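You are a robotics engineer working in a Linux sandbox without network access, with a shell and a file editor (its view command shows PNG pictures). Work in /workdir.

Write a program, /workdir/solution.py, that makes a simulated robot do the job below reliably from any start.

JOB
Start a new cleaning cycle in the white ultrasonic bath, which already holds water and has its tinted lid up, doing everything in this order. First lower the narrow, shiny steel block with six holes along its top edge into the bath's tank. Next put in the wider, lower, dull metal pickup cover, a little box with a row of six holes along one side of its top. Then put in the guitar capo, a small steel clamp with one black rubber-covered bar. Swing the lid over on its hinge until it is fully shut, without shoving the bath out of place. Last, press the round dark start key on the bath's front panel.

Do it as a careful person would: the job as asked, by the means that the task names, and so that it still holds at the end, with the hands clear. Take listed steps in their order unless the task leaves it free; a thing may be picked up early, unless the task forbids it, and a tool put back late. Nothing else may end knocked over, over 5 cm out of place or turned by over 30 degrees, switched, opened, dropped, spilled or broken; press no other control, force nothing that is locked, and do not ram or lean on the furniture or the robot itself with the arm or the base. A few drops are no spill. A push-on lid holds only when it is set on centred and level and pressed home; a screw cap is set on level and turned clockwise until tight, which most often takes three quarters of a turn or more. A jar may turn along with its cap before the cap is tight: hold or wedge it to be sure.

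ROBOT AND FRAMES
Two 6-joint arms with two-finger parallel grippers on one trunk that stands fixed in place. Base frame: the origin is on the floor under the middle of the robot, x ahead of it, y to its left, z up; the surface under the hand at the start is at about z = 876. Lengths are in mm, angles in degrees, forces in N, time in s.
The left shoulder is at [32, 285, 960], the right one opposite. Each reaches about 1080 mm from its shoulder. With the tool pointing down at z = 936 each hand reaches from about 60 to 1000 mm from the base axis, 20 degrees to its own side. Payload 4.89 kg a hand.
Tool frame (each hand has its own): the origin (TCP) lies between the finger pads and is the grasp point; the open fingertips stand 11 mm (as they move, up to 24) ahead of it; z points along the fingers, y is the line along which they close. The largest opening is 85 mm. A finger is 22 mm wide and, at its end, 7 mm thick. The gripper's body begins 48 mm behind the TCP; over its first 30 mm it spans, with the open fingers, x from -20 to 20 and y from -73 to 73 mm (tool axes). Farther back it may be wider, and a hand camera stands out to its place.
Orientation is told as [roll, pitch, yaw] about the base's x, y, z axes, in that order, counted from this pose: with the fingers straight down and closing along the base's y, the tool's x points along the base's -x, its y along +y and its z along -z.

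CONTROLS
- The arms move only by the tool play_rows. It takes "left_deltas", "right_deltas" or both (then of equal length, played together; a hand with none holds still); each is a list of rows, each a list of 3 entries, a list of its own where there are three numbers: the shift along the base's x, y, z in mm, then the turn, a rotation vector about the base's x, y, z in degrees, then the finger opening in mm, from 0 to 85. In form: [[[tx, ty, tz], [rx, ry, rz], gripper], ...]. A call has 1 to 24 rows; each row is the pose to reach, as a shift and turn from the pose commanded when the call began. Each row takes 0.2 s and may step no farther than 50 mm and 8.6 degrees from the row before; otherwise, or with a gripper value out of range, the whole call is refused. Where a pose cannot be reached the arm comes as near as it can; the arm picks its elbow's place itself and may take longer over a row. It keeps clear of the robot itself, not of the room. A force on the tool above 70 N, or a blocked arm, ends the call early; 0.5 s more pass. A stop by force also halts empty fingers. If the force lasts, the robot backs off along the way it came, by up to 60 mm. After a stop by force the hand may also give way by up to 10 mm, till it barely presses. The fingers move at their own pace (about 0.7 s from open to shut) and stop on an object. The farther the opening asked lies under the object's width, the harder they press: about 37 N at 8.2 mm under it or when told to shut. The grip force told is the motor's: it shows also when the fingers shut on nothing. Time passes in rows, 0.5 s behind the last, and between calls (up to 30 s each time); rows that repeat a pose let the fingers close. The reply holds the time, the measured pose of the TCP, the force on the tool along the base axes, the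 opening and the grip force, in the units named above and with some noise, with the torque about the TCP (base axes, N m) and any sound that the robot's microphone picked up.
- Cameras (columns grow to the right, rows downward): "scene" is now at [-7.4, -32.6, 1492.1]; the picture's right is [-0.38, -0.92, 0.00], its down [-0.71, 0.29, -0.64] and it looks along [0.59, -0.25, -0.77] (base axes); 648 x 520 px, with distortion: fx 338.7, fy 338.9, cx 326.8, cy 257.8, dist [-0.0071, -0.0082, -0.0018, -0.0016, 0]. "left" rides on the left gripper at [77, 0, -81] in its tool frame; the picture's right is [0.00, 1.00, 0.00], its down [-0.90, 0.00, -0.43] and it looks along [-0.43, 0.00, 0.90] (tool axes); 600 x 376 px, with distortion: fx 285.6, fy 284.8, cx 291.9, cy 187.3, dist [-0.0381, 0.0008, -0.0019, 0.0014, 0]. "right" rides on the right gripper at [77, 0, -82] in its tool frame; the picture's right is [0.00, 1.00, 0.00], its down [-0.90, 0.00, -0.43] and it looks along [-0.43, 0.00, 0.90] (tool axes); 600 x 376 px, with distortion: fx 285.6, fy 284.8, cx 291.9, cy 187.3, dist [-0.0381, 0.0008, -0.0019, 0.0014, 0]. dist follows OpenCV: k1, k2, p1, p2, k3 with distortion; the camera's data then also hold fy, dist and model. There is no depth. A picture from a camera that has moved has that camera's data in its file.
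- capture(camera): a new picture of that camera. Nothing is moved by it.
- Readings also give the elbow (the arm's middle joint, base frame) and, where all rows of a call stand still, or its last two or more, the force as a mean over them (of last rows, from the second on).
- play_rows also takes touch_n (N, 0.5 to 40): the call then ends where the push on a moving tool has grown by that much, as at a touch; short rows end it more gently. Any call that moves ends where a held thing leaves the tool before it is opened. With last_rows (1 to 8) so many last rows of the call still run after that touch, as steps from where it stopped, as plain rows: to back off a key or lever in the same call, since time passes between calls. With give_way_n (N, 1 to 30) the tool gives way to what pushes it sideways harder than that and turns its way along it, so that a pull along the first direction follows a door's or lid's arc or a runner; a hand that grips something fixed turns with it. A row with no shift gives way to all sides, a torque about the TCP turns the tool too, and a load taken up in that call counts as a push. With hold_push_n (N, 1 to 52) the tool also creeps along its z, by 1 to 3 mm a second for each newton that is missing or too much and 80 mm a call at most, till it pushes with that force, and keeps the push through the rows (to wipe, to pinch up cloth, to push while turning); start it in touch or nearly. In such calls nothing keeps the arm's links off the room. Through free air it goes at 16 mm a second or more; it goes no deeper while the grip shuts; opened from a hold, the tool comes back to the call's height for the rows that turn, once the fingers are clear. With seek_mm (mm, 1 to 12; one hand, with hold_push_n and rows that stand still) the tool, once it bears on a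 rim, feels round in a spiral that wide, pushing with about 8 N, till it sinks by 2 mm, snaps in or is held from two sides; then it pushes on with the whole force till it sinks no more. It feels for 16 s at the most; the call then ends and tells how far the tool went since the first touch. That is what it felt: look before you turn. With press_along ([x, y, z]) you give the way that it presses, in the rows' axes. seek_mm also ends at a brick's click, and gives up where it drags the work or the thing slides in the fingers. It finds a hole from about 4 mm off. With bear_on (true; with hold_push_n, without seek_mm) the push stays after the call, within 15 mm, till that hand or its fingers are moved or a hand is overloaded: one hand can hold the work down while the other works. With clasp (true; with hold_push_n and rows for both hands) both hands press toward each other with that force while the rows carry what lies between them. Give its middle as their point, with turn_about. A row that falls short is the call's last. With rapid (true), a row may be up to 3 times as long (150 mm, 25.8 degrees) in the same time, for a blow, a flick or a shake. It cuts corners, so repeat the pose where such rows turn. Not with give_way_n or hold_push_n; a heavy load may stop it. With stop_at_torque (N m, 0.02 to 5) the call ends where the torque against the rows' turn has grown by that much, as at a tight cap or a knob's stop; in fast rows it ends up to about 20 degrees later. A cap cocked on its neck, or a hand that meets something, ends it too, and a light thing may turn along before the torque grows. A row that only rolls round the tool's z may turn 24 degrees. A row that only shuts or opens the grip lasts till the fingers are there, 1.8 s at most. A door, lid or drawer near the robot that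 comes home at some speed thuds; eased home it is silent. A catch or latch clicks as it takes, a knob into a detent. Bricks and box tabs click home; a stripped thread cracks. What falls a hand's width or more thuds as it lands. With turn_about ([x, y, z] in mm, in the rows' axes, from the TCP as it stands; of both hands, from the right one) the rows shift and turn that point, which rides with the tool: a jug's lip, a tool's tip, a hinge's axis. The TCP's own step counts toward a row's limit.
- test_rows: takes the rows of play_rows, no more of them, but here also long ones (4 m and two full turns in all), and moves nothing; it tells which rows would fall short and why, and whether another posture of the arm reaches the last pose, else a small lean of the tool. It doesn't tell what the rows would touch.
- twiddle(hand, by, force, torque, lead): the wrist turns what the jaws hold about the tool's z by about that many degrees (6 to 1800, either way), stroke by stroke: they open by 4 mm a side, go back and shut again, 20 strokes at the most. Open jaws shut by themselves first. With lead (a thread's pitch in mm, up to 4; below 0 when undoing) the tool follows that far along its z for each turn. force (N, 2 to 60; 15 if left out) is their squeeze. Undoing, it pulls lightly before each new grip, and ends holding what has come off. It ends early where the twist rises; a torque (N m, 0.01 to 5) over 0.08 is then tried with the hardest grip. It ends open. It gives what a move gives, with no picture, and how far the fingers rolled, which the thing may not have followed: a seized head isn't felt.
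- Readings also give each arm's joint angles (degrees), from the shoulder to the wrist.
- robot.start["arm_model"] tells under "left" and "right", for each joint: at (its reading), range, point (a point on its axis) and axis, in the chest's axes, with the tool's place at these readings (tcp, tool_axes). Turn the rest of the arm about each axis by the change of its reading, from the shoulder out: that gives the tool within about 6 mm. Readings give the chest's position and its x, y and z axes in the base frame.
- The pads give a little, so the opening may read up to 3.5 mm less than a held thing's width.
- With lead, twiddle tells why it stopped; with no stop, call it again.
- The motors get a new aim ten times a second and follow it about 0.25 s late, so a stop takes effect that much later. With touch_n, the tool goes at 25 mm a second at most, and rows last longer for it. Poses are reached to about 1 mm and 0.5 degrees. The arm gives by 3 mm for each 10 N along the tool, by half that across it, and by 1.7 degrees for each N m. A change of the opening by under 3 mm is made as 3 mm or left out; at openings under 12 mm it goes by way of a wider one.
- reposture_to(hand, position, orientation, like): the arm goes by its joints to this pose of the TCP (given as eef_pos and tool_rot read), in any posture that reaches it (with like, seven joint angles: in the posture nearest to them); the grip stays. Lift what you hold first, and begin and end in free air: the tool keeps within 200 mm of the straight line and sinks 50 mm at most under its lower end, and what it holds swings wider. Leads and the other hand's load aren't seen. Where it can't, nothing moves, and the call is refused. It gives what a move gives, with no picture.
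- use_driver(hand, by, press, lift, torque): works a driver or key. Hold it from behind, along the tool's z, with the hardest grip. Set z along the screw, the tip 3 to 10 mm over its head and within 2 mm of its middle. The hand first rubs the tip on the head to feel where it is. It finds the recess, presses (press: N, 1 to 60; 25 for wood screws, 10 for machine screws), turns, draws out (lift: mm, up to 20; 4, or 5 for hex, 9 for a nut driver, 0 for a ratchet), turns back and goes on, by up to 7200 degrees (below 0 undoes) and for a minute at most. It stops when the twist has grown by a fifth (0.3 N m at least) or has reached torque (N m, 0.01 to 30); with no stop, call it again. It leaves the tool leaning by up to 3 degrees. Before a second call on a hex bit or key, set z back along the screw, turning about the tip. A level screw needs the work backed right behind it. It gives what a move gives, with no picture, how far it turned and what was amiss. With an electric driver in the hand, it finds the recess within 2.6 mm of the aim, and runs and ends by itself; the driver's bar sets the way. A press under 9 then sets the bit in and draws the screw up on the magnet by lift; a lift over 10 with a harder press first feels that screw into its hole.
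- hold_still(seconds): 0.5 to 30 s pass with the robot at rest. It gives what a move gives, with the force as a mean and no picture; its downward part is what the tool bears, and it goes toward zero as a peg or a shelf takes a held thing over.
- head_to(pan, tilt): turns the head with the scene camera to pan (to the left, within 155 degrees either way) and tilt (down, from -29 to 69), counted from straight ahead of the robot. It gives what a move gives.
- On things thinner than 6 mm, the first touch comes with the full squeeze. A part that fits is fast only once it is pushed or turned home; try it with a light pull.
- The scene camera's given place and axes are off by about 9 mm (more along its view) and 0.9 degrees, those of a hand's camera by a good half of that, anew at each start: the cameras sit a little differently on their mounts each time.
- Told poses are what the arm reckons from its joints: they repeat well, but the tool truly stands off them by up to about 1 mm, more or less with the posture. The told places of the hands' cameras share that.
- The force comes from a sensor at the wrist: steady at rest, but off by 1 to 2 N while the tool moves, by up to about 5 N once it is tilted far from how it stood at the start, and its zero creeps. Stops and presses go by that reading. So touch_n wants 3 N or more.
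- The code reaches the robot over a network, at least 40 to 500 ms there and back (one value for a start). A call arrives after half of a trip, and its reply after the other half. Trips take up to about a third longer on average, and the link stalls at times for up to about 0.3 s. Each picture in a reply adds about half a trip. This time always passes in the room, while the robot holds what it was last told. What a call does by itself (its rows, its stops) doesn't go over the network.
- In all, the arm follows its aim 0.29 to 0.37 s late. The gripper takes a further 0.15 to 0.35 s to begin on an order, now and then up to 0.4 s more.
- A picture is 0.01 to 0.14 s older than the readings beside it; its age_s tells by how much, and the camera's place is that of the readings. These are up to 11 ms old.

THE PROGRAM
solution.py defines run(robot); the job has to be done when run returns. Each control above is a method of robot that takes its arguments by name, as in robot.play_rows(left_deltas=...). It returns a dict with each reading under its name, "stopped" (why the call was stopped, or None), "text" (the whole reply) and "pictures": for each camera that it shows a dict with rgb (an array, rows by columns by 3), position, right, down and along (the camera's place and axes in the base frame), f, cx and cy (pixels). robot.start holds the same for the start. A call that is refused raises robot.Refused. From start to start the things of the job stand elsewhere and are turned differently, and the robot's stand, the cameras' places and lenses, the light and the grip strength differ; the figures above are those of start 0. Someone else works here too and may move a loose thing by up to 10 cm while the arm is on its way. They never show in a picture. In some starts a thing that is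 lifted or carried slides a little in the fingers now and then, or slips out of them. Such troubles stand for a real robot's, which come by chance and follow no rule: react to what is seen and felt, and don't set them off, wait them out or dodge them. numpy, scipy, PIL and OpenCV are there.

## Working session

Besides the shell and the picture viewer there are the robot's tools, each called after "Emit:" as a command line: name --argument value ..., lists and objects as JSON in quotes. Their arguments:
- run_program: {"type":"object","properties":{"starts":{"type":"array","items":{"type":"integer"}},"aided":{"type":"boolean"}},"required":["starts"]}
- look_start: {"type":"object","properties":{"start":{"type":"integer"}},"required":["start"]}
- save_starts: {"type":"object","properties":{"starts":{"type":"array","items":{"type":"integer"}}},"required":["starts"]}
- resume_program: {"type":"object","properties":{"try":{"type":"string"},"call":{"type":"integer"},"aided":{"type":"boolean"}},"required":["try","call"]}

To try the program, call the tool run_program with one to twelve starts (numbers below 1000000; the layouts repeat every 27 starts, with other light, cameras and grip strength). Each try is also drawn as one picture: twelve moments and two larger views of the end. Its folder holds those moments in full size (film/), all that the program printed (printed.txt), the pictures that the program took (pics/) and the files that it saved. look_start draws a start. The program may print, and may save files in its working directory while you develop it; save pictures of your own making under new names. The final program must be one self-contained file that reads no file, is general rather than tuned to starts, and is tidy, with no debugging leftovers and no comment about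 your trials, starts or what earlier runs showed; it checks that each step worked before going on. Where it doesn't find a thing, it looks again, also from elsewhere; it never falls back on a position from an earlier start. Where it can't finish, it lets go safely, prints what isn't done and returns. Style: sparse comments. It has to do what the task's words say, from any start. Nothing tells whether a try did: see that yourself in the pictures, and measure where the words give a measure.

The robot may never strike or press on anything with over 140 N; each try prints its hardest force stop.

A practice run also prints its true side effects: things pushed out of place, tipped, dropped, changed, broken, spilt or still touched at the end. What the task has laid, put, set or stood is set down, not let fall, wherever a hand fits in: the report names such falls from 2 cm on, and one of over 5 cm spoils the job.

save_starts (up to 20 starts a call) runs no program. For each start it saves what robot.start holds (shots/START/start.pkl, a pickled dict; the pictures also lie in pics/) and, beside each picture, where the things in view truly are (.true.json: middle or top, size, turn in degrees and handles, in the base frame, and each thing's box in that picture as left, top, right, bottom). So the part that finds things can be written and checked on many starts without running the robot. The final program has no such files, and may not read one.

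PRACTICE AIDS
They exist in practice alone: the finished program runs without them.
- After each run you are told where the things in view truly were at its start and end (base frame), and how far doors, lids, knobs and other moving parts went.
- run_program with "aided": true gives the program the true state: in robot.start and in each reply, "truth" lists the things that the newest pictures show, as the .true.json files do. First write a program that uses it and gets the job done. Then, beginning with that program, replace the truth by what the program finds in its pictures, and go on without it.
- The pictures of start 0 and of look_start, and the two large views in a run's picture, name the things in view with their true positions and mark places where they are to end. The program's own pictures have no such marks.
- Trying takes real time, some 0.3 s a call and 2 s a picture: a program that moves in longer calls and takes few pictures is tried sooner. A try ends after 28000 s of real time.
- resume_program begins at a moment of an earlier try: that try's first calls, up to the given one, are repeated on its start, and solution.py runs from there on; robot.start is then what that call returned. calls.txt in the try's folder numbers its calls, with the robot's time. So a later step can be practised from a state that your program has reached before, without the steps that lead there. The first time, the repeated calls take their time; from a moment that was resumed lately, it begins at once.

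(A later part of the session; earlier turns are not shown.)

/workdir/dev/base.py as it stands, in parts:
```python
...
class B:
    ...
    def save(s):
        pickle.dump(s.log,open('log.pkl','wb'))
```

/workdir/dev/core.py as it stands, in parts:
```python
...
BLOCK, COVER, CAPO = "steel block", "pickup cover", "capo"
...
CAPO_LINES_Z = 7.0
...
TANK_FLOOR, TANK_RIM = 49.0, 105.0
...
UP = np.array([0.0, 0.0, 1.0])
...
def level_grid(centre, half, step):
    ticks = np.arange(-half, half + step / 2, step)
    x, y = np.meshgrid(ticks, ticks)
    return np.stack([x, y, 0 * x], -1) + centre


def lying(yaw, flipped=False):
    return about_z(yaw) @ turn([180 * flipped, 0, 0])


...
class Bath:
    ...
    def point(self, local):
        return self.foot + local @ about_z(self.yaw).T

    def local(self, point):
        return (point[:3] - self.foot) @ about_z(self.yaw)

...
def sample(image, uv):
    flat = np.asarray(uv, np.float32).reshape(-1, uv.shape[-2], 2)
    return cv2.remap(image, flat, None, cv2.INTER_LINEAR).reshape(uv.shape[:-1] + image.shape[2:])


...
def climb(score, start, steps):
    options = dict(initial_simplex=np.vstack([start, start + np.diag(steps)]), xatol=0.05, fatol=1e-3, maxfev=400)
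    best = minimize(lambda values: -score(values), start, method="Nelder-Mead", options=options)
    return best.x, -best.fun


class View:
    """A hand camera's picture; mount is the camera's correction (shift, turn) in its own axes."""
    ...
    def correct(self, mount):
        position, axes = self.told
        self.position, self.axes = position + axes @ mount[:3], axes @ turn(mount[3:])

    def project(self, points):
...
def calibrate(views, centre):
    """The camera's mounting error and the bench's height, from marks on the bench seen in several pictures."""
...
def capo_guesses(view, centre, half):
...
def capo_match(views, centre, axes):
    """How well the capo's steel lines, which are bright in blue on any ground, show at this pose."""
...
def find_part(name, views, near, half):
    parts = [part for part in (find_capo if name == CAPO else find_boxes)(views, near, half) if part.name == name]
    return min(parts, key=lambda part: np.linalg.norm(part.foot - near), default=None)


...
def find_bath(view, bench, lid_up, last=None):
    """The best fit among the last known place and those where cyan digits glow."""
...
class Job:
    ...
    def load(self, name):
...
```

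```bash
cd /workdir && cat src/b_vision.py
```

```text
# Pictures

def blur(image, sigma):
    return cv2.GaussianBlur(image, (0, 0), sigma)


def band(image, fine, coarse):
    return blur(image, fine) - blur(image, coarse)


def sample(image, uv):
    flat = np.asarray(uv, np.float32).reshape(-1, uv.shape[-2], 2)
    return cv2.remap(image, flat, None, cv2.INTER_LINEAR).reshape(uv.shape[:-1] + image.shape[2:])


def shrunk(mask, size):
    return cv2.erode(mask.astype(np.uint8), np.ones((size, size)), borderValue=0)


def peak_offset(before, peak, after):
    return (after - before) / (4 * peak - 2 * before - 2 * after + 1e-9)


def climb(score, start, steps):
    options = dict(initial_simplex=np.vstack([start, start + np.diag(steps)]), xatol=0.05, fatol=1e-3, maxfev=400)
    best = minimize(lambda values: -score(values), start, method="Nelder-Mead", options=options)
    return best.x, -best.fun


class View:
    """A hand camera's picture; mount is the camera's correction (shift, turn) in its own axes."""

    def __init__(self, picture, mount, opening, holding=False):
        self.rgb = picture["rgb"].astype(np.float32)
        self.log, self.blue = np.log(self.rgb.mean(2) + 12), np.log(self.rgb[..., 2] + 12)
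        self.tones = blur(self.rgb, 0.6) / np.percentile(self.rgb, 90, axis=(0, 1)).astype(np.float32)
        self.K = np.array([[picture["f"], 0, picture["cx"]], [0, picture["fy"], picture["cy"]], [0, 0, 1]])
        self.dist = np.array(picture["dist"], float)
        u, _, vt = np.linalg.svd(np.array([picture[key] for key in ("right", "down", "along")], float).T)
        self.told = np.array(picture["position"], float), u @ vt
        self.correct(mount)
        rows, columns = np.indices(self.log.shape)
        side = np.abs(columns - picture["cx"])
        fingers = (rows > 218) & (side > 1.1 * opening - 22) & (side < 1.3 * opening + 55 + 1.5 * (rows - 218))
        load = holding & (rows > 150) & (side < 1.6 * opening + 15)
        self.clear = (~fingers & ~load).astype(np.float32)

    def correct(self, mount):
        position, axes = self.told
        self.position, self.axes = position + axes @ mount[:3], axes @ turn(mount[3:])

    def project(self, points):
        local = (points - self.position) @ self.axes
        depth = np.maximum(local[..., 2], 1e-3)
        x, y = local[..., 0] / depth, local[..., 1] / depth
        r2 = np.minimum(x * x + y * y, 4)
        k1, k2, p1, p2, k3 = self.dist
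        radial = 1 + r2 * (k1 + r2 * (k2 + r2 * k3))
        u = x * radial + 2 * p1 * x * y + p2 * (r2 + 2 * x * x)
        v = y * radial + p1 * (r2 + 2 * y * y) + 2 * p2 * x * y
        return np.stack([u, v], -1) * self.K.diagonal()[:2] + self.K[:2, 2]

    def bearings(self, uv):
        flat = cv2.undistortPoints(np.asarray(uv, float).reshape(-1, 1, 2), self.K, self.dist)[:, 0]
        return np.c_[flat, np.ones(len(flat))]

    def on_level(self, uv, z):
        rays = self.bearings(uv) @ self.axes.T
        return self.position + rays * ((z - self.position[2]) / np.minimum(rays[:, 2], -1e-3))[:, None]

    def shows(self, uv):
        return sample(self.clear, uv) > 0.99


def match_on_bench(a, b, grid, reach):
    maps = []
    for view in (a, b):
        uv = view.project(grid)
        valid = view.shows(uv) & (np.linalg.norm(grid - view.position, axis=2) < 480)
        maps.append((band(sample(view.log, uv), 1.2, 6), valid))
    (first, first_valid), (second, second_valid) = maps
    inner = shrunk(first_valid & second_valid, 41 + 2 * reach)
    corners = cv2.goodFeaturesToTrack(first, 120, 1e-4, 14, mask=inner, blockSize=15)
    pairs, wide = [], 18 + reach
    for u, v in [] if corners is None else corners[:, 0].astype(int):
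        score = cv2.matchTemplate(second[v - wide:v + wide + 1, u - wide:u + wide + 1],
                                  first[v - 18:v + 19, u - 18:u + 19], cv2.TM_CCOEFF_NORMED)
        row, column = np.unravel_index(score.argmax(), score.shape)
        if score.max() < 0.6 or min(row, column) == 0 or max(row, column) == 2 * reach:
            continue
        local = score[row - 1:row + 2, column - 1:column + 2].astype(float)
        slope = np.array([local[1, 2] - local[1, 0], local[2, 1] - local[0, 1]]) / 2
        mixed = (local[2, 2] + local[0, 0] - local[0, 2] - local[2, 0]) / 4
        bend = -np.array([[np.diff(local[1], 2)[0], mixed], [mixed, np.diff(local[:, 1], 2)[0]]])
        if np.linalg.eigvalsh(bend)[0] > 0.012:
            shift = np.array([column, row]) - reach + np.linalg.solve(bend, slope)
            pairs.append([a.project(grid[v, u]), b.project(grid[v, u] + [*shift, 0])])
    pairs = np.array(pairs)
    return (a, b, a.bearings(pairs[:, 0]), b.bearings(pairs[:, 1])) if len(pairs) else None


def calibrate(views, centre):
    """The camera's mounting error and the bench's height, from marks on the bench seen in several pictures."""
    def misses(values):
        for view in views:
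            view.correct(values[:6])
        errors = [(values - start) / [12, 12, 12, 1.5, 1.5, 1.5, 12]]
        for a, b, first, second in matches:
            rays = [first @ a.axes.T, second @ b.axes.T]
            rays = [ray[:, :2] / ray[:, 2:] for ray in rays]
            hits = [view.position[:2] + ray * (values[6] - view.position[2]) for view, ray in zip((a, b), rays)]
            gap, parallax = hits[0] - hits[1], rays[0] - rays[1]
            parallax /= np.linalg.norm(parallax, axis=1)[:, None]
            errors += [gap[:, 0] * parallax[:, 1] - gap[:, 1] * parallax[:, 0], 0.7 * (gap * parallax).sum(1)]
        return np.concatenate(errors)

    values = start = np.r_[np.zeros(6), centre[2]]
    for reach, scales in ((24, (4, 1.5, 0.6)), (5, (0.35,))):
        grid = level_grid([*centre[:2], values[6]], 330, 1.0)
        matches = [match for a, b in itertools.combinations(views, 2) if (match := match_on_bench(a, b, grid, reach))]
        if sum(len(match[2]) for match in matches) < 40:
            return None
        for scale in scales:
            values = least_squares(misses, values, loss="cauchy", f_scale=scale, x_scale=[5, 5, 5, 1, 1, 1, 5]).x
        errors = misses(values)
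    return (values[:6], values[6]) if np.median(np.abs(errors)) < 0.6 else None


def surface_points(views, bench):
    """Points on whatever stands on the bench, by sweeping level planes through pictures from nearby places."""
    def mean(image):
        return cv2.blur(image, (7, 7))

    def spread(image):
        return np.sqrt(np.maximum(mean(image ** 2), 0))

    details = [band(view.log, 0.7, 3) for view in views]
    pixels = np.stack(np.indices(details[0].shape)[::-1], -1)[::4, ::4] + 1.5
    points, step = [], 4e-5
    for view, detail in zip(views, details):
        rays = (view.bearings(pixels) @ view.axes.T).reshape(*pixels.shape[:2], 3)
        rays /= -np.minimum(rays[..., 2:], -0.1)
        nearness = np.arange(1 / 1300, 1 / max(130, view.position[2] - bench - 200), step)
        own_spread, scores = spread(detail), []
        for level in nearness:
            score = view.clear
            for other, other_detail in zip(views, details):
                if other is not view:
                    uv = cv2.resize(other.project(view.position + rays / level).astype(np.float32), detail.shape[::-1])
                    warped = sample(other_detail, uv)
                    agreement = mean(detail * warped) / (own_spread * spread(warped) + 2e-5)
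                    score = np.minimum(score, agreement * sample(other.clear, uv))
            scores.append(score[2::4, 2::4].copy())
        scores = np.array(scores)
        best = scores[1:-1].argmax(0) + 1
        before, peak, after = (np.take_along_axis(scores, best[None] + i, 0)[0] for i in (-1, 0, 1))
        rival = np.where(np.abs(np.arange(len(scores))[:, None, None] - best) > 4, scores, 0).max(0)
        sure = (peak > np.max([rival + 0.15, before, after], axis=0)) & (peak > 0.7) & (np.minimum(before, after) > 0.3)
        level = nearness[best] + step * peak_offset(before, peak, after)
        points.append(view.position + rays[sure] / level[sure, None])
    points = np.vstack(points)
    squat = points * [1, 1, 0.6]
    return points[cKDTree(squat).query_ball_point(squat, 7, return_length=True) >= 7]


def edge(a, b, lighter, count=14):
    """Points along an edge, each with the edge's direction and the way to its lighter side."""
    a, b = np.array(a, float), np.array(b, float)
    along = (b - a) / np.linalg.norm(b - a)
    return np.array([[point, along, lighter] for point in np.linspace(a, b, count)])


def contrast(view, edges, origin, axes, reach=1.2):
    """The step in each colour across the edges, and which of their points the picture shows."""
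    points, along, lighter = np.moveaxis(edges @ axes.T, 1, 0)
    uv, ahead, aside = view.project(np.stack([points, points + along, points + lighter]) + origin)
    normal = (ahead - uv) @ [[0, 1], [-1, 0]]
    normal *= (reach * np.sign((normal * (aside - uv)).sum(1)) / (np.linalg.norm(normal, axis=1) + 1e-9))[:, None]
    shown = view.shows(uv + normal) & view.shows(uv - normal)
    return (sample(view.tones, uv + normal) - sample(view.tones, uv - normal)) * shown[:, None], shown


# The block and the cover

def dark_spots(view, origin, axes, half):
    step, sigma = 0.7, 1.8
    grid = level_grid(np.zeros(3), half, step) @ axes.T + origin
    uv = view.project(grid)
    smooth = blur(sample(view.log, uv), sigma)
    xx, yy, xy = (cv2.Sobel(smooth, -1, *order) / 4 for order in ((2, 0), (0, 2), (1, 1)))
    pit = ((xx + yy) / 2 - np.hypot((xx - yy) / 2, xy)) * sigma ** 2 * shrunk(view.shows(uv), 7)
    rows, columns = np.nonzero((pit == cv2.dilate(pit, np.ones((7, 7)))) & (pit > 0.03))
    shift = [peak_offset(pit[rows - j, columns - i], pit[rows, columns], pit[rows + j, columns + i])
             for i, j in ((1, 0), (0, 1))]
    return grid[rows, columns] + step * np.transpose(shift) @ axes[:, :2].T, pit[rows, columns]


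def hole_rows(view, origin, axes, half):
    """Rows of just six evenly spaced holes, as they appear on a plane near them."""
    spots, shade = dark_spots(view, origin, axes, half)
    if len(spots) < 6:
        return []
    tree, rows = cKDTree(spots), []
    pairs = tree.query_pairs(6.4 * HOLE_PITCH, output_type="ndarray")
    pairs = pairs[np.linalg.norm(spots[pairs[:, 0]] - spots[pairs[:, 1]], axis=1) > 4 * HOLE_PITCH]
    first, last = spots[pairs[:, :1]], spots[pairs[:, 1:]]
    gaps, index = tree.query(first + (last - first) * (np.arange(-1, 7) / 5)[:, None])
    even = gaps[:, 1:7].max(1) < 0.8
    for gap, row in zip(gaps[even], index[even]):
        level = np.median(shade[row[1:7]])
        longer = any(gap[end] < 1.5 and shade[row[end]] > 0.5 * level for end in (0, 7))
        if level > 0.085 and shade[row[1:7]].min() > 0.35 * level and not longer:
            rows.append(spots[row[1:7]])
    return rows


@functools.cache
def rectangle(length, width):
    x, y = length / 2, width / 2
    return np.vstack([edge((3 - x, s * y, 0), (x - 3, s * y, 0), (0, s, 0)) for s in (1, -1)]
                     + [edge((s * x, 3 - y, 0), (s * x, y - 3, 0), (s, 0, 0)) for s in (1, -1)])


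def outline_match(views, top, yaw, size):
    steps = np.array([contrast(view, rectangle(*size[:2]), top, about_z(yaw))[0] for view in views])
    sides = np.linalg.norm(steps.reshape(len(views), 4, -1, 3).mean(2), axis=2)
    return float(np.tanh(sides / 0.25).mean())


def find_boxes(views, near, half):
    """The block and the cover where their holes face up; the holes' pitch gives their height."""
    rows, count = [], np.arange(6) - 2.5
    for view in views:
        for holes in hole_rows(view, near + 27 * UP, np.eye(3), half):
            pitch = count @ holes / (count @ count)
            middle = view.position + (holes.mean(0) - view.position) * HOLE_PITCH / np.linalg.norm(pitch)
            rows.append((middle, heading(pitch)))
    parts = []
    while rows:
        same = [np.linalg.norm(row[0] - rows[0][0]) < 12 for row in rows]
        middle = np.mean([row[0] for row in itertools.compress(rows, same)], axis=0)
        yaw = rows[0][1] + np.mean([wrap(row[1] - rows[0][1], 180) for row in itertools.compress(rows, same)])
        rows = [row for row, used in zip(rows, same) if not used]
        options = []
        for name, facing, offset in ((BLOCK, yaw, 0), (COVER, yaw, COVER_HOLES_Y), (COVER, yaw + 180, COVER_HOLES_Y)):
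            top = middle - about_z(facing) @ [0, offset, 0]
            part = Part(name, top - SIZES[name][2] * UP, wrap(facing), SIZES[name])
            off_ground = min(0.2, abs(part.foot[2] - near[2]) / 60)
            options.append((outline_match(views, top, facing, part.size) - off_ground, part))
        match, part = max(options, key=lambda option: option[0])
        if match > 0.25 and part.foot[2] > near[2] - 11:
            parts.append(part)
    return parts


# The capo

def drawn(strokes, points):
    cover = np.zeros(points.shape[:-1])
    for line, width in strokes:
        for a, b in itertools.pairwise(np.array(line, float)):
            share = np.clip((points[..., :2] - a) @ (b - a) / np.sum((b - a) ** 2), 0, 1)
            gap = np.linalg.norm(points[..., :2] - a - share[..., None] * (b - a), axis=-1)
            cover = np.maximum(cover, np.clip(width / 2 - gap + 0.5, 0, 1))
    return cover.astype(np.float32)


def likeness(a, b):
    a, b = a - a.mean(), b - b.mean()
    return float(a @ b / np.sqrt((a @ a) * (b @ b) + 1e-12))


def capo_guesses(view, centre, half):
    step = 1.25
    grid, window = level_grid(centre, half + 40, step), level_grid(np.zeros(3), 40, step)
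    uv, room = view.project(grid), len(window) // 2
    ridges = np.tanh(band(sample(view.blue, uv), 0.8, 2.2) / 0.15) * shrunk(view.shows(uv), 7)
    energy = np.sqrt(cv2.blur(ridges ** 2, window.shape[:2]) + 0.01)[room:-room, room:-room]
    guesses = []
    for yaw, flipped in itertools.product(range(0, 360, 6), (False, True)):
        shape = band(drawn(CAPO_STEEL, window @ lying(yaw, flipped)), 0.9, 2.2)
        score = cv2.matchTemplate(ridges, shape / np.linalg.norm(shape), cv2.TM_CCORR) / energy
        row, column = np.unravel_index(score.argmax(), score.shape)
        guesses.append((score.max(), grid[row + room, column + room], yaw, flipped))
    return [guess[1:] for guess in sorted(guesses, key=lambda guess: -guess[0])[:5]]


@functools.cache
def capo_pattern():
    window = level_grid(np.zeros(3), 42, 1.0)
    steel, rubber = drawn(CAPO_STEEL, window), drawn(CAPO_RUBBER, window)
    return window, band(steel, 0.9, 2.8), (blur(steel, 2.5) > 0.04) & (blur(rubber, 1) < 0.2)


def capo_match(views, centre, axes):
    """How well the capo's steel lines, which are bright in blue on any ground, show at this pose."""
    window, shape, near = capo_pattern()
    total = 0.0
    for view in views:
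        uv = view.project(window @ axes.T + centre)
        used = near & view.shows(uv)
        if used.sum() > 0.5 * near.sum():
            seen = np.tanh(band(sample(view.blue, uv), 0.6, 2.8) / 0.25)
            total += likeness(seen[used], shape[used]) * np.sqrt(used.sum() / near.sum())
    return total / len(views)


def find_capo(views, near, half):
    best, found = 0.58, []
    for centre, yaw, flipped in capo_guesses(views[0], near + CAPO_LINES_Z * UP, half):
        values, match = climb(lambda v: capo_match(views, v[:3], lying(v[3], flipped)),
                              np.r_[centre, yaw], [1.5, 1.5, 3, 3])
        if match > best:
            best, found = match, [Part(CAPO, values[:3] - CAPO_LINES_Z * UP, wrap(values[3]), SIZES[CAPO], flipped)]
    return found


def find_part(name, views, near, half):
    parts = [part for part in (find_capo if name == CAPO else find_boxes)(views, near, half) if part.name == name]
    return min(parts, key=lambda part: np.linalg.norm(part.foot - near), default=None)


# Parts that have fallen over

def greyness(views, grid, unseen):
    """Near one on metal or rubber, near zero on the ground about it."""
    total = count = 0
    for view in views:
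        uv = view.project(grid)
        red, _, blue = np.moveaxis(np.log(sample(view.rgb, uv) + 6), 2, 0)
        shown = view.shows(uv)
        if shown.any():
            tint, shine = (level - np.median(level[shown]) for level in (blue - red, red))
            total, count = total + shown * np.clip(np.maximum(2.5 * tint, 1.5 * shine - 0.5), 0, 1), count + shown
    return np.where(count, total / np.maximum(count, 1), np.full(grid.shape[:2], unseen)).astype(np.float32)


def find_toppled(name, views, near, earlier, former):
    """A grey patch of the part's outline that shows no holes and is new since the part lay at its former place."""
    options = []
    for size in TOPPLED_SIZES[name]:
        grid, (x, y, z) = level_grid(near, 220, 2.0), np.array(size) / 2
        grey = greyness(views, grid + z * UP, 0.5)
        old = greyness(earlier, grid + z * UP, 0.0) * (np.linalg.norm(grid - former, axis=2) > 50)
        new, scores = grey - old, []
        for yaw in range(0, 180, 4):
            u, v, _ = np.moveaxis(level_grid(np.zeros(3), 50, 2.0) @ about_z(yaw), 2, 0)
            along, across = np.abs(u) < x, np.abs(v) < y
            zones = [(np.abs(s * u - x - 6) < 4) & across for s in (1, -1)]
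            zones += [(np.abs(s * v - y - 6) < 4) & along for s in (1, -1)]
            sides = [cv2.filter2D(grey, -1, zone / zone.sum()) for zone in zones]
            inside = cv2.filter2D(new, -1, (along & across) / (along & across).sum())
            scores.append(inside - (np.max(sides, axis=0) + np.mean(sides, axis=0)) / 2)
        best, yaws = np.max(scores, axis=0), 4.0 * np.argmax(scores, axis=0)
        for index in zip(*np.nonzero((best == cv2.dilate(best, np.ones((31, 31)))) & (best > 0.5))):
            if not find_boxes(views, grid[index], 45):
                options.append((best[index], Part(name, grid[index], yaws[index], size, toppled=True)))
    return max(options, key=lambda option: option[0], default=(0, None))[1]


# The bath

@functools.cache
def bath_edges(lid_up):
    edges = [edge((-67.5, -85, 4), (-67.5, 85, 4), UP), edge((-67.5, 7, 33.5), (-67.5, 52, 33.5), UP, 8),
             edge((-67.5, 55.2, 18), (-67.5, 55.2, 32), (0, 1, 0), 6),
             edge((-67.5, 4.7, 18), (-67.5, 4.7, 32), (0, -1, 0), 6)]
    edges += [edge((-65, s * 95, 8), (-65, s * 95, 98), (0, -s, 0), 10) for s in (1, -1)]
    for angle in range(0, 360, 30):
        _, out, along = turn([angle, 0, 0]).T
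        edges.append([[KEY + [1, 0, 0] + 8.8 * out, along, out]])
    if lid_up:
        edges += [edge((x, -70, 102), (x, 70, 102), (np.sign(x), 0, 0)) for x in (-54.5, 52.3)]
        for s in (1, -1):
            edges += [edge((-50, s * 83, 102), (45, s * 83, 102), (0, s, 0)),
                      edge((-60, s * 94.5, 102), (60, s * 94.5, 102), (0, -s, 0)),
                      edge((67.5, s * 30, 102), (67.5, s * 85, 102), (-1, 0, 0), 7)]
    return np.vstack(edges)


def fit_bath(view, guess, lid_up, spread):
    """The bath near a guess, and how well its edges show."""
    def score(values, reach):
        steps, shown = contrast(view, edges, np.r_[values[:2], guess.foot[2]], about_z(values[2]), reach)
        return np.tanh(steps[:, 2] / 0.4).sum() / max(shown.sum(), 0.5 * len(edges))

    edges, pivot = bath_edges(lid_up), guess.point(DISPLAY)
    starts = [np.r_[(pivot - about_z(guess.yaw + yaw) @ (DISPLAY + [x, y, 0]))[:2], guess.yaw + yaw]
              for x, y, yaw in itertools.product(*(np.arange(-s, s + 1, 4) for s in spread))]
    values = max(starts, key=lambda start: score(start, 3))
    for reach in (2.5, 1.2):
        values, match = climb(lambda v: score(v, reach), values, [2, 2, 1.5])
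    return match, Bath(np.r_[values[:2], guess.foot[2]], values[2])


def find_bath(view, bench, lid_up, last=None):
    """The best fit among the last known place and those where cyan digits glow."""
    red, green, blue = np.moveaxis(view.rgb, 2, 0)
    glow = blur(np.clip(np.minimum(green, blue) - red - 10, 0, None) * (view.rgb.max(2) > 150), 4) * view.clear
    rows, columns = np.nonzero((glow == cv2.dilate(glow, np.ones((41, 41)))) & (glow > 2))
    fits = [fit_bath(view, last, lid_up, (8, 8, 4))] if last else []
    for i in np.argsort(-glow[rows, columns])[:3]:
        patches, _ = ndimage.label(glow > 0.3 * glow[rows[i], columns[i]])
        middle = ndimage.center_of_mass(patches == patches[rows[i], columns[i]])[::-1]
        guess = Bath(view.on_level([middle], bench + DISPLAY[2])[0] - DISPLAY, 0.0)
        fits.append(fit_bath(view, guess, lid_up, (8, 12, 40)))
    return max(fits, key=lambda fit: fit[0], default=(0.0, None))


def panel_match(view, reference, bath):
    """How much the bath's front panel still looks as in an earlier picture."""
    y, z = np.meshgrid(np.arange(-110.0, 111), np.arange(-10.0, 55))
    grid = bath.point(np.stack([0 * y - BATH_HALF[0], y, z], -1))
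    maps = []
    for each in (view, reference):
        uv = each.project(grid)
        maps.append((band(sample(each.log, uv), 1.5, 5), shrunk(each.shows(uv), 9) > 0))
    (now, now_shown), (then, then_shown) = maps
    used = now_shown & then_shown
    shifts = itertools.product((-2, 0, 2), repeat=2)
    return max(likeness(np.roll(now, shift, (0, 1))[used], then[used]) for shift in shifts)


def tank_shades(view, bath):
    """The far half of the tank, which the front wall does not hide."""
    grid = level_grid([0, 0, TANK_FLOOR + 13], 70, 1.0)[:, 82:116]
    return blur(sample(view.log, view.project(bath.point(grid))), 1.8)


def changed_share(before, after):
    change = after - before
    return float((np.abs(change - np.median(change)) > 0.1).mean())


def lid_angle(view, bath, angles):
    rim = np.vstack([edge((-135, -85, 1), (-135, 85, 1), (-1, 0, 0), 28)]
                    + [edge((-130, s * 94, 1), (-30, s * 94, 1), (0, s, 0)) for s in (1, -1)])
    scores = []
    for angle in angles:
        steps, _ = contrast(view, rim, bath.point(HINGE), about_z(bath.yaw) @ turn([0, angle, 0]), 1.5)
        scores.append(np.tanh(steps[:, 0] / 0.2).mean())
    return max(scores), angles[np.argmax(scores)]
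```

```bash
cd /workdir && cat src/c_hand.py; cat src/z_dev.py
```

```text
# Grasps

@dataclass
class Grip:
    """Where the pads take a part, in its own frame; bite is the height of their lowest edge over its foot."""
    point: tuple
    angle: float
    width: float
    bite: float
    play: float = 18.0
    creep: float = 6.0


def grips(part):
    """The first grip lies across the part, as the tank needs it; others only serve to move it."""
    if part.name == CAPO and not part.toppled:
        return [Grip((-6, 0), 0, 39, 1.5), Grip((33, -13.9), -40, 7.3, 1.5, play=11, creep=0)]
    length, width, height = part.size
    bite = max(2.0, height - 11)
    return [Grip((x, 0), 0, width, bite) for x in (0, -20, 20)] + [Grip((0, 0), 90, length, bite, play=14)]


def grasp_pose(part, grip, reverse, lean):
    axes = lying(part.yaw, part.flipped)
    yaw = wrap(heading(axes @ about_z(grip.angle)[:, 0]) + 180 * reverse)
    lowest = np.array([grip.creep * min(1, lean / 20) - 11, 0, grip.bite])
    return pose(part.foot + axes @ [*grip.point, 0] + about_z(yaw) @ (lowest - heel(grip.width, lean)), yaw, lean)


@functools.cache
def gripper_points(opening):
    gap, tip = opening / 2, tip_length(opening)
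    boxes = [(-11, 11, gap, gap + 7.5, tip - 6.5, tip), (-11, 11, gap, gap + 13.5, -20, tip - 6.5),
             (-17, 17, gap, gap + 32, -45, -20), (-20, 20, 0, 72, -100, -45), (-40, 40, 0, 40, -190, -100),
             (20, 100, 0, 22, -118, -82), (-55, -20, 0, 14, -122, -82)]
    points = np.array([point for box in boxes for point in itertools.product(
        *(np.linspace(low, high, 2 + int((high - low) / 9)) for low, high in zip(box[::2], box[1::2])))])
    return np.vstack([points, points * [1, -1, 1]])


class Clutter:
    """Whatever stands about a part, taken as solid down to the ground."""

    def __init__(self, points, ground, part=None):
        points = points[points[:, 2] > ground + 8]
        if part:
            local = np.abs((points - part.foot) @ about_z(part.yaw)) - np.multiply(part.size, [0.5, 0.5, 1])
            points = points[(local > [9, 17 if part.name == CAPO else 11, 14]).any(1)]
        self.tops, self.ground = points, ground
        columns = np.vstack([points - drop * UP for drop in range(0, 200, 7)])
        self.tree = cKDTree(columns[columns[:, 2] > ground])

    def room(self, target, opening):
        """The clearance of the whole gripper, and of its parts behind the pads."""
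        points = gripper_points(opening)
        gaps = self.tree.query(points @ attitude(*target[3:]).T + target[:3], k=[4], distance_upper_bound=40)[0][:, 0]
        return min(gaps.min(), 40), min(gaps[points[:, 2] < -10].min(), 40)

    def tallest(self, near, radius):
        heights = np.sort(self.tops[np.linalg.norm(self.tops[:, :2] - near[:2], axis=1) < radius, 2])
        return heights[-20] if len(heights) >= 20 else self.ground


# Hands

class Hand:
    def __init__(self, robot, side):
        self.robot, self.side, self.sign = robot, side, 1 if side == "left" else -1
        self.reading, self.opening, self.mount, self.held = robot.start, 85.0, None, None

    def read(self, name):
        return np.array(self.reading[f"{self.side}_{name}"], float)

    @property
    def pose(self):
        roll, pitch, yaw = self.read("tool_rot")
        return np.r_[self.read("eef_pos"), yaw, -pitch, roll]

    def rows(self, poses):
        here = self.pose
        turns = [Rotation.from_matrix(attitude(*p[3:]) @ attitude(*here[3:]).T).as_rotvec(degrees=True) for p in poses]
        return {f"{self.side}_deltas": [[(p[:3] - here[:3]).tolist(), rotation.tolist(), float(self.opening)]
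                                        for p, rotation in zip(poses, turns)]}

    def path(self, targets, shift, rotation):
        path = []
        for start, end in itertools.pairwise([self.pose, *targets]):
            count = max(np.linalg.norm((end - start)[:3]) / shift, np.linalg.norm((end - start)[3:]) / rotation, 1)
            path += list(np.linspace(start, end, int(np.ceil(count)) + 1)[1:])
        return path

    def reaches(self, *targets):
        if max(abs(target[3]) for target in targets) > 165:
            return False
        return "fall short" not in self.robot.test_rows(**self.rows(self.path(targets, 600, 45)[:24]))["text"]

    def play(self, poses, **options):
        start = self.pose[:3]
        self.reading = self.robot.play_rows(**self.rows(poses), **options)
        if "leant on" in self.reading["text"]:
            print(f"Warning: the {self.side} arm leant on something.")
        stopped = self.reading["stopped"] or ""
        if self.held and ("left the tool" in stopped or self.read("grip_width") < 0.4 * self.held.width):
            name, self.held, back = self.held.part.name, None, start - self.pose[:3]
            raise Slip(name, self.pose[:3] + back * 60 / max(60, np.linalg.norm(back)))
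        return not stopped and np.abs(self.pose - poses[-1]).max() < 5

    def move(self, *targets, speed=170.0):
        path = self.path(targets, speed / 5, 8)
        for first in range(0, len(path), 22):
            if not self.play(path[first:first + 22]):
                raise Trouble(f"the {self.side} hand was held up: {self.reading['stopped'] or 'it fell short'}")

    def feel(self, *targets, speed=25.0, touch=4.0):
        """Moves gently, and tells whether something stopped it."""
        path = self.path(targets, speed / 5, 3)
        return not all(self.play(path[first:first + 22], touch_n=touch) for first in range(0, len(path), 22))

    def route(self, target):
        height = max(self.pose[2], target[2], NOMINAL_BENCH + 200)
        return at_height(self.pose, max(self.pose[2], NOMINAL_BENCH + 200)), at_height(target, height), target

    def grip(self, opening):
        self.opening = opening
        self.play([self.pose] * 3)

    def release(self, gap):
        width, self.held = self.held.width, None
        self.grip(min(width + gap, 85.0))

    def holds(self, width):
        return abs(self.read("grip_width") - width) < 3.5

    def look(self):
        picture = self.robot.capture(camera=self.side)["pictures"][self.side]
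        mount = np.zeros(6) if self.mount is None else self.mount
        return View(picture, mount, self.read("grip_width"), bool(self.held))

    def views_over(self, spot, height, offsets):
        """Pictures of a spot from above, from as upright a pose as the arm allows."""
        self.opening = 85.0
        for lean in (0, 12, 24, 36):
            camera = spot + height * np.array([-np.tan(np.radians(lean + 10)), 0, 1])
            stops = [pose(camera - attitude(0, lean) @ CAMERA_IN_TOOL + [*offset, 0], 0, lean) for offset in offsets]
            if self.reaches(*self.route(stops[0]), *stops[1:]):
                views = []
                for stop in stops:
                    self.move(*([stop] if views else self.route(stop)), stop)
                    views.append(self.look())
                return views
        return []


import pickle, sys, time
DROPS = 0
class Spy:
    def __init__(self, robot):
        self.r, self.start, self.Refused, self.log, self.last, self.T = robot, robot.start, robot.Refused, [], {}, {}
        self.drops, self.rng = {}, np.random.default_rng(int(robot.start["pictures"]["scene"]["rgb"].sum()))
        self.f = open("trace.txt", "w"); self.n = 0; self.t = 0
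        self.last = {k: v for k, v in robot.start.items() if k not in ("pictures", "truth", "text")}
    def say(self, *a): print(*a, file=self.f, flush=True)
    def tag(self):
        f, names = sys._getframe(2), []
        while f:
            if "self" in f.f_locals and isinstance(f.f_locals["self"], Job) and f.f_code.co_name not in ("attempt", "carry"): names.append(f.f_code.co_name)
            f = f.f_back
        return "<".join(names[:2])
    def note(self, r):
        for t in r.get("truth") or []:
            if t["name"] in ("tremolo block", "pickup cover", "capo", "ultrasonic bath", "bath lid", "start key"):
                s = (t["centre"], t.get("yaw"), t.get("tilt"), t.get("now"))
                if self.T.get(t["name"]) != s: self.say("      TRUE", t["name"], *[x for x in s if x is not None])
                self.T[t["name"]] = s
    def test_rows(self, **k):
        r = self.r.test_rows(**k); self.n += 1
        if "short" in r["text"]: "least_lean" in self.tag() or self.say("   test", self.tag(), r["text"][:110])
        return r
    def play_rows(self, **k):
        s = "left" if "left_deltas" in k else "right"; hand = JOB.main if s == "left" else JOB.helper; rows = k[s + "_deltas"]
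        if DROPS and hand.held and "touch_n" not in k and self.tag() in ("lower<load", "set_down<fetch") and self.drops.get(hand.held.part.name, 0) < DROPS and len(rows) > 3:
            at = int(self.rng.integers(0, 26))
            if at < len(rows) and (JOB.at_tank != hand.held.part.name or len(rows) > 12 or at < 3):
                self.drops[hand.held.part.name] = self.drops.get(hand.held.part.name, 0) + 1
                rows = rows[:at] + [[r[0], r[1], hand.held.width + 25] for r in rows[at:at + 3]]
                r = self.r.play_rows(**{s + "_deltas": rows}); self.n += 2; self.say("FORCED DROP", hand.held.part.name, at, JOB.bath.local(np.array(r[s + "_eef_pos"])).round())
                k = {s + "_deltas": [[[0, 0, 0], [0, 0, 0], 0]] * 4}; self.n -= 1
        r = self.r.play_rows(**k); self.n += 1
        self.last.update({k: v for k, v in r.items() if k not in ("pictures", "truth", "text")})
        heard = [l for l in r["text"].split("\n") if l.startswith("heard")]
        for l in r["text"].split("\n"):
            if l and not l.startswith(("t:", "left_", "right_", "chest ", "head pan", "left joints allow", "right joints allow", "heard", "stopped in row")) and l != getattr(self, "odd", None): self.say("  ODD", f"#{self.n}", self.tag(), l[:260]); self.odd = l
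        self.say(f"#{self.n} {r['t']:.1f} {self.tag()} {s[0]}", r[s + "_eef_pos"], r[s + "_tool_rot"], "F", r[s + "_wrist_force"], "w", r[s + "_grip_width"], r[s + "_grasp_force"], (r["stopped"] or "")[:150], *heard)
        self.note(r)
        return r
    def capture(self, camera):
        r = self.r.capture(camera=camera); self.n += 1
        self.say(f"#{self.n} pic {len(self.log)} {self.tag()}"); self.note(r)
        hand = [h for h in (JOB.main, JOB.helper) if h.side == camera][0]
        self.log.append(dict(tag=self.tag(), camera=camera, pic=r["pictures"][camera], truth=r.get("truth"), reading=dict(self.last), mount=hand.mount, z=JOB.bench,
                             held=hand.held and dict(vars(hand.held), part=vars(hand.held.part)), bath=JOB.bath and vars(JOB.bath)))
        return r
    def __getattr__(self, n): return getattr(self.r, n)

def brief(x):
    if isinstance(x, (tuple, list)): return "(" + " ".join(brief(v) for v in x) + ")"
    if hasattr(x, "__dataclass_fields__"): return brief(list(vars(x).values()))
    if isinstance(x, (np.ndarray, float, np.floating)): return str(np.round(x, 2))
    return str(x)

def spied(f, name):
    def g(*a, **k):
        r = f(*a, **k); SPY.say("   ", name, brief(r)); return r
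    return g

real_run, real_init = run, Job.__init__
def init(self, robot):
    global JOB
    JOB = self; real_init(self, robot)
Job.__init__ = init
for n in [n for n in ("calibrate", "find_part", "find_bath", "lid_angle", "panel_match", "changed_share", "find_toppled") if n in globals()]: globals()[n] = spied(globals()[n], n)
for n in ("plan", "free_spot", "least_lean"): setattr(Job, n, spied(getattr(Job, n), n))
Clutter.room = spied(Clutter.room, "room")
real_survey = Job.survey
def survey(self):
    real_survey(self); SPY.say("    lane", brief([self.bath.local(p) for p in self.lane]))
Job.survey = survey
real_search = Job.search
def search(self, name):
    try: return real_search(self, name)
    except Trouble:
        if DROPS: raise SystemExit("lost " + name)
        raise
Job.search = search
real_trouble = Trouble.__init__
Trouble.__init__ = lambda self, m: (SPY.say("!!! TROUBLE", m), real_trouble(self, m))[1]

def run(robot):
    global SPY
    np.set_printoptions(suppress=True, linewidth=200)
    SPY = Spy(robot)
    try: real_run(SPY)
    except SystemExit as e: print(e)
    finally: pickle.dump(dict(start=robot.start, log=SPY.log), open("log.pkl", "wb"))
```

```bash
cd /workdir && ls runs/032_start535 runs/032_start535/pics | head -120 | tr '\n' ' '; echo; cat runs/032_start535/printed.txt; sed -n 165,232p runs/032_start535/calls.txt | cut -c1-200; echo; sed -n 165,185p runs/032_start526/calls.txt | cut -c1-220
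```

```text
runs/032_start535: calls.txt film film.png pics printed.txt solution.py  runs/032_start535/pics: 000_left.json 000_left.png 000_right.json 000_right.png 000_scene.json 000_scene.png 005_left.json 005_left.png 008_left.json 008_left.png 012_left.json 012_left.png 015_left.json 015_left.png 019_left.json 019_left.png 023_left.json 023_left.png 025_left.json 025_left.png 028_left.json 028_left.png 031_left.json 031_left.png 033_left.json 033_left.png 036_left.json 036_left.png 041_left.json 041_left.png 044_left.json 044_left.png 051_left.json 051_left.png 053_left.json 053_left.png 055_left.json 055_left.png 062_left.json 062_left.png 071_left.json 071_left.png 080_left.json 080_left.png 086_left.json 086_left.png 088_left.json 088_left.png 090_left.json 090_left.png 094_left.json 094_left.png 102_left.json 102_left.png 118_left.json 118_left.png 124_right.json 124_right.png 128_right.json 128_right.png 131_right.json 131_right.png 135_right.json 135_right.png 138_right.json 138_right.png 142_right.json 142_right.png 145_right.json 145_right.png 148_right.json 148_right.png 152_right.json 152_right.png 155_right.json 155_right.png 157_right.json 157_right.png 159_right.json 159_right.png 164_right.json 164_right.png 166_right.json 166_right.png 168_right.json 168_right.png 172_right.json 172_right.png 191_left.json 191_left.png 194_left.json 194_left.png 196_left.json 196_left.png 199_left.json 199_left.png 210_left.json 210_left.png 216_left.json 216_left.png 218_left.json 218_left.png 220_left.json 220_left.png 223_left.json 223_left.png 226_left.json 226_left.png 236_left.json 236_left.png 239_left.json 
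Trouble: the capo slipped out of the fingers.
The capo lies in the tank.
Trouble: the lid is not shut.
Trouble: the lid is not shut.
Trouble: the lid is not shut.
Trouble: the lid is not shut.
Not done: shutting the lid, pressing the start key.
165 242.7 s play_rows
166 242.7 s capture
167 249.6 s test_rows
168 253.0 s play_rows
169 253.1 s capture
170 254.7 s play_rows
171 257.2 s play_rows
172 259.8 s play_rows
173 260.7 s play_rows
174 262.5 s play_rows
175 264.0 s play_rows
176 269.1 s play_rows
177 269.9 s play_rows
178 269.9 s capture
179 272.0 s play_rows
180 273.1 s play_rows
181 275.5 s play_rows
182 275.6 s test_rows
183 277.4 s play_rows
184 277.5 s capture
185 278.8 s play_rows
186 278.8 s capture
187 280.1 s play_rows
188 280.2 s capture
189 283.8 s play_rows
190 283.8 s capture
191 285.7 s play_rows
192 287.2 s play_rows
193 287.5 s capture
194 287.7 s test_rows
195 290.0 s play_rows
196 293.2 s play_rows
197 298.3 s play_rows
198 299.9 s play_rows
199 302.0 s play_rows
200 303.3 s play_rows
201 304.8 s play_rows
202 304.8 s capture
203 306.7 s play_rows
204 308.3 s play_rows
205 308.4 s capture
206 310.4 s play_rows
207 310.4 s capture
208 312.3 s play_rows
209 313.9 s play_rows
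210 314.0 s capture
211 316.0 s play_rows
212 316.1 s capture
213 318.1 s play_rows
214 319.7 s play_rows
215 319.8 s capture
216 321.8 s play_rows
217 321.8 s capture
218 324.0 s play_rows
219 327.4 s play_rows

165 265.4 s play_rows
166 266.4 s play_rows
167 268.2 s play_rows
168 269.9 s play_rows
169 273.7 s play_rows
170 273.9 s capture
171 276.6 s play_rows
172 279.3 s play_rows
173 281.3 s play_rows
174 284.0 s play_rows
175 285.9 s play_rows
176 287.3 s play_rows
177 290.1 s play_rows
178 290.3 s test_rows
179 290.4 s test_rows
180 292.5 s play_rows
181 292.7 s capture
182 294.2 s play_rows
183 294.4 s capture
184 295.9 s play_rows
185 296.1 s capture
```

```bash
cd /workdir && python -c "
from PIL import Image
import glob
fs=['216','218','220','223']
ims=[Image.open(f'runs/032_start535/pics/{f}_left.png').convert('RGB') for f in fs]
W=Image.new('RGB',(1200,752))
for i,im in enumerate(ims): W.paste(im,((i%2)*600,(i//2)*376))
W.save('/tmp/a.png')
"; ls dev
```

```text
aided1.py
ba.py
base.py
cal.pkl
cam.py
clear.py
core.py
data.py
ed.py
exp1.py
fitbath.py
grip.py
kin.py
lg.py
mont.py
motion.py
near.py
ov1.py
ov2.py
ov3.py
show.py
solution_020.py
solution_027.py
solution_032.py
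src_v1
st.py
sub.py
summ.py
summ2.py
t1.py
t10.py
t11.py
t2.py
t3.py
t4.py
t5.py
t6.py
t7.py
t8.py
t9.py
t_capo.py
t_ch.py
t_sl.py
tanks.py
tbath.py
tcal.py
tcapo.py
tile.py
topple.py
topt.py
topt2.py
topt3.py
tout.py
tplan.py
trow.py
tslide.py
tster.py
vcapo.py
vcapo2.py
vision.py
world.py
```

View /tmp/a.png

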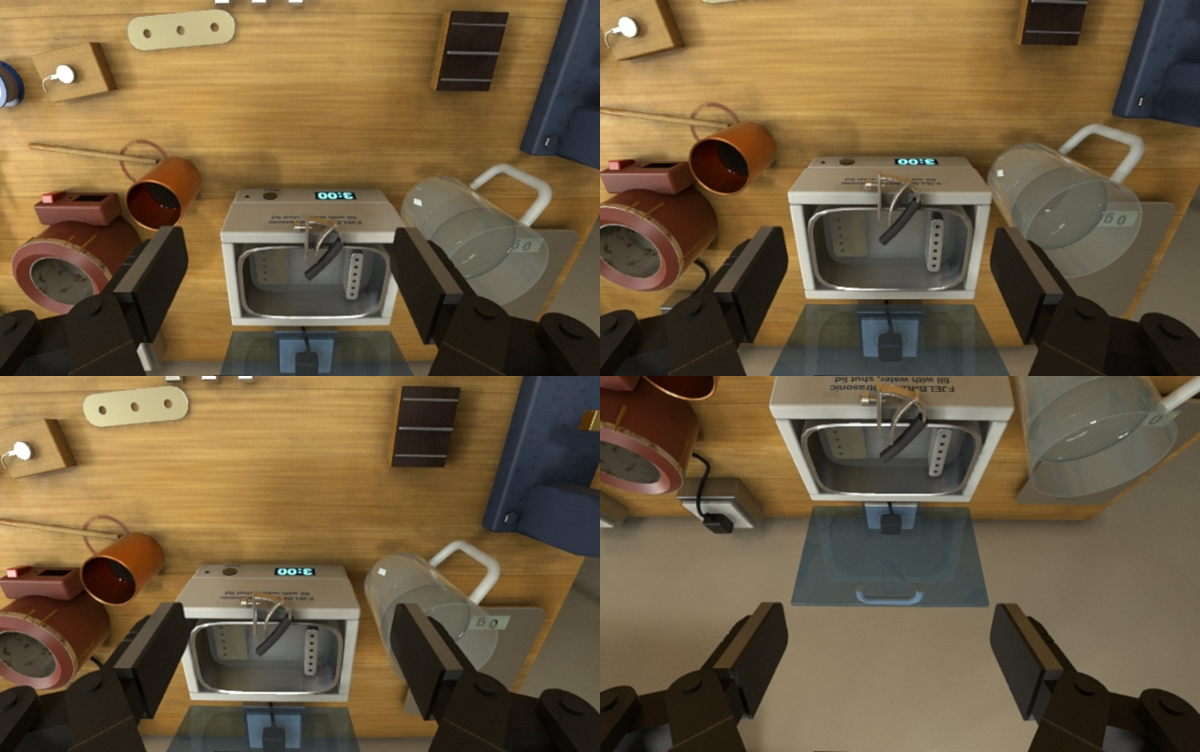

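```bash
cd /workdir && cat runs/032_start535/pics/216_left.json; cat dev/sub.py; cat dev/st.py; cat dev/tanks.py; ls runs | sed 's/_.*//' | uniq -c | tail -8
```

```text
{"position": [678.3, 364.1, 1210.2], "right": [0.0029, 1.0, 0.0021], "down": [0.9036, -0.0036, 0.4283], "along": [0.4283, 0.0006, -0.9036], "f": 285.6, "cx": 291.9, "cy": 187.3, "fy": 284.8, "dist": [-0.0381, 0.0008, -0.0019, 0.0014, 0], "model": "radial", "age_s": 0.098}def sub(path, old, new):
    path='/workdir/src/'+{'A':'a_head.py','B':'b_vision.py','C':'c_hand.py','D':'d_job.py','Z':'z_dev.py'}[path]
    s=open(path).read(); assert s.count(old)==1, (path, s.count(old), old); open(path,'w').write(s.replace(old,new))
import sys,re,glob,os
for run in sorted(sum([glob.glob('/workdir/runs/'+a) for a in sys.argv[1:]],[])):
    T=open(run+'/trace.txt').read().split('\n'); o=[os.path.basename(run)]
    g=lambda k:[l.split(k)[1].strip() for l in T if l.startswith('    '+k)]
    o+=['lane',*[x.split()[1] for x in g('lane')],'lean',*sorted(set(g('least_lean'))),'panel',*g('panel_match'),'tank',*g('changed_share')]
    for nm in ('tremolo block','pickup cover','capo'):
        t=[l.split(nm)[1] for l in T if l.startswith('      TRUE '+nm)]
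        b=[l for l in T if l.startswith('      TRUE ultrasonic')]
        if t and b:
            import numpy as np
            f=lambda s:[float(x) for x in re.findall(r'-?[\d.]+',s)]
            p,q=f(t[-1]),f(b[-1]); a=np.radians(q[3]+90); d=np.subtract(p[:2],q[:2])
            o.append(f"{nm[:4]}({d@[np.cos(a),np.sin(a)]:.0f},{d@[-np.sin(a),np.cos(a)]:.0f},{p[2]-925:.0f} t{p[4]:.0f})")
    o+=['lid',*g('lid_angle')]
    print(' '.join(o))
    for l in T:
        if 'TROUBLE' in l: print('     ',l[:140])
import sys,glob,cv2,numpy as np,os
ims=[]
for run in sorted(sum([glob.glob('/workdir/runs/'+a) for a in sys.argv[1:]],[])):
    P=sorted(glob.glob(run+'/pics/*left*.png'))
    im=cv2.imread(P[-3])[20:170,170:430][::-1,::-1]; im=cv2.resize(im,None,fx=1.7,fy=1.7,interpolation=cv2.INTER_CUBIC)
    im=np.clip(im*(200/np.percentile(im,97)),0,255).astype(np.uint8)
    cv2.putText(im,os.path.basename(run),(5,15),0,.5,(0,255,255),1); ims.append(im)
while len(ims)%4: ims.append(0*ims[0])
cv2.imwrite('/tmp/a.jpg',np.vstack([np.hstack(ims[i:i+4]) for i in range(0,len(ims),4)]),[1,90])
      1 025
     12 026
     12 027
      1 028
      1 029
      3 030
     12 031
     12 032
```

```bash
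cd /workdir/dev && cat > t_rim.py <<'E'
from core import *
import json,time
from PIL import Image
def V(n):
    p=json.load(open(f'../runs/032_start535/pics/{n}_left.json')); p['rgb']=np.array(Image.open(f'../runs/032_start535/pics/{n}_left.png').convert('RGB'))
    return View(p,np.zeros(6),85)
cal=[V(n) for n in ('005','008','012','015','019')]
m,z=calibrate(cal,np.array([425,100,876.]));print(m,z)
views=[V(n) for n in ('216','218','220')]; ov=V('223')
for v in views+[ov]: v.correct(m)
match,bath=find_bath(ov,z,True);print(match,bath)
match,bath=find_bath(views[1],z,True);print(match,bath)
for nm in (CAPO,BLOCK,COVER):
    t=time.time();p=find_part(nm,views,bath.point(TANK_RIM*UP),100);print(nm,p,p and bath.local(p.foot),time.time()-t)
E
python t_rim.py
```

```text
[ 1.20699256  6.62016218 -0.67944008  0.0709619   0.19213287 -0.2092245 ] 874.6102628038262
0.10997048819937356 Bath(foot=array([1916.41825844,  435.48736765,  874.6102628 ]), yaw=np.float64(6.6513028263168525))
0.6761906064789871 Bath(foot=array([911.26797651, 389.42074464, 874.6102628 ]), yaw=np.float64(-0.0973632003737465))
capo None None 1.307405948638916
steel block None None 0.026879549026489258
pickup cover None None 0.026241540908813477
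```

```bash
cd /workdir/dev && cat >> t_rim.py <<'E'
near=bath.point(TANK_RIM*UP)
for k in range(3):
  for centre,yaw,fl in capo_guesses(views[k],near+CAPO_LINES_Z*UP,100):
    vals,match=climb(lambda v: capo_match(views,v[:3],lying(v[3],fl)),np.r_[centre,yaw],[1.5,1.5,3,3])
    print(k,bath.local(centre).round(),yaw,fl,'->',bath.local(vals).round(1),vals[3].round(),round(match,2))
g=level_grid(near+7*UP,110,0.5)
ims=[sample(v.rgb,v.project(g))[::-1].transpose(1,0,2)[::-1] for v in views]
Image.fromarray(np.clip(np.hstack(ims)*1.2,0,255).astype(np.uint8)).save('/tmp/a.png')
E
python t_rim.py
```

```text
[ 1.20699256  6.62016218 -0.67944008  0.0709619   0.19213287 -0.2092245 ] 874.6102628038262
0.10997048819937356 Bath(foot=array([1916.41825844,  435.48736765,  874.6102628 ]), yaw=np.float64(6.6513028263168525))
0.6761906064789871 Bath(foot=array([911.26797651, 389.42074464, 874.6102628 ]), yaw=np.float64(-0.0973632003737465))
capo None None 1.3785064220428467
steel block None None 0.025449752807617188
pickup cover None None 0.023920297622680664
0 [-45. -54. 112.] 90 True -> [-41.2 -55.1 106.3] 90.0 0.29
0 [ -4.  55. 112.] 0 False -> [15.6 61.8 88.1] 1.0 0.34
0 [ 24.  40. 112.] 96 False -> [ 28.7  39.5 108.1] 93.0 0.32
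0 [-63.  32. 112.] 90 False -> [-61.5  31.8 109.6] 90.0 0.31
0 [ 15.  53. 112.] 168 True -> [ 26.7  57.9 100.5] 170.0 0.31
1 [-69. -63. 112.] 108 False -> [-66.2 -65.2 108.2] 110.0 0.26
1 [-54.   9. 112.] 0 False -> [-54.7   8.  113.1] -1.0 0.5
1 [-44. -59. 112.] 90 True -> [-42.3 -59.9 109.4] 92.0 0.26
1 [-69. -61. 112.] 102 False -> [-66.5 -65.  108.7] 110.0 0.26
1 [ 36. -45. 112.] 96 False -> [ 36.6 -45.  111.3] 97.0 0.29
2 [-39. -33. 112.] 270 False -> [-33.7 -31.8 107.3] 272.0 0.38
2 [ 23. -36. 112.] 264 True -> [ 30. -35. 107.] 267.0 0.39
2 [-74. -28. 112.] 270 True -> [-67.9 -30.8 104.6] 271.0 0.28
2 [-37. -30. 112.] 276 False -> [-33.6 -31.8 107.1] 272.0 0.38
2 [ 35.  16. 112.] 96 False -> [ 36.1  17.1 112.1] 95.0 0.28
```

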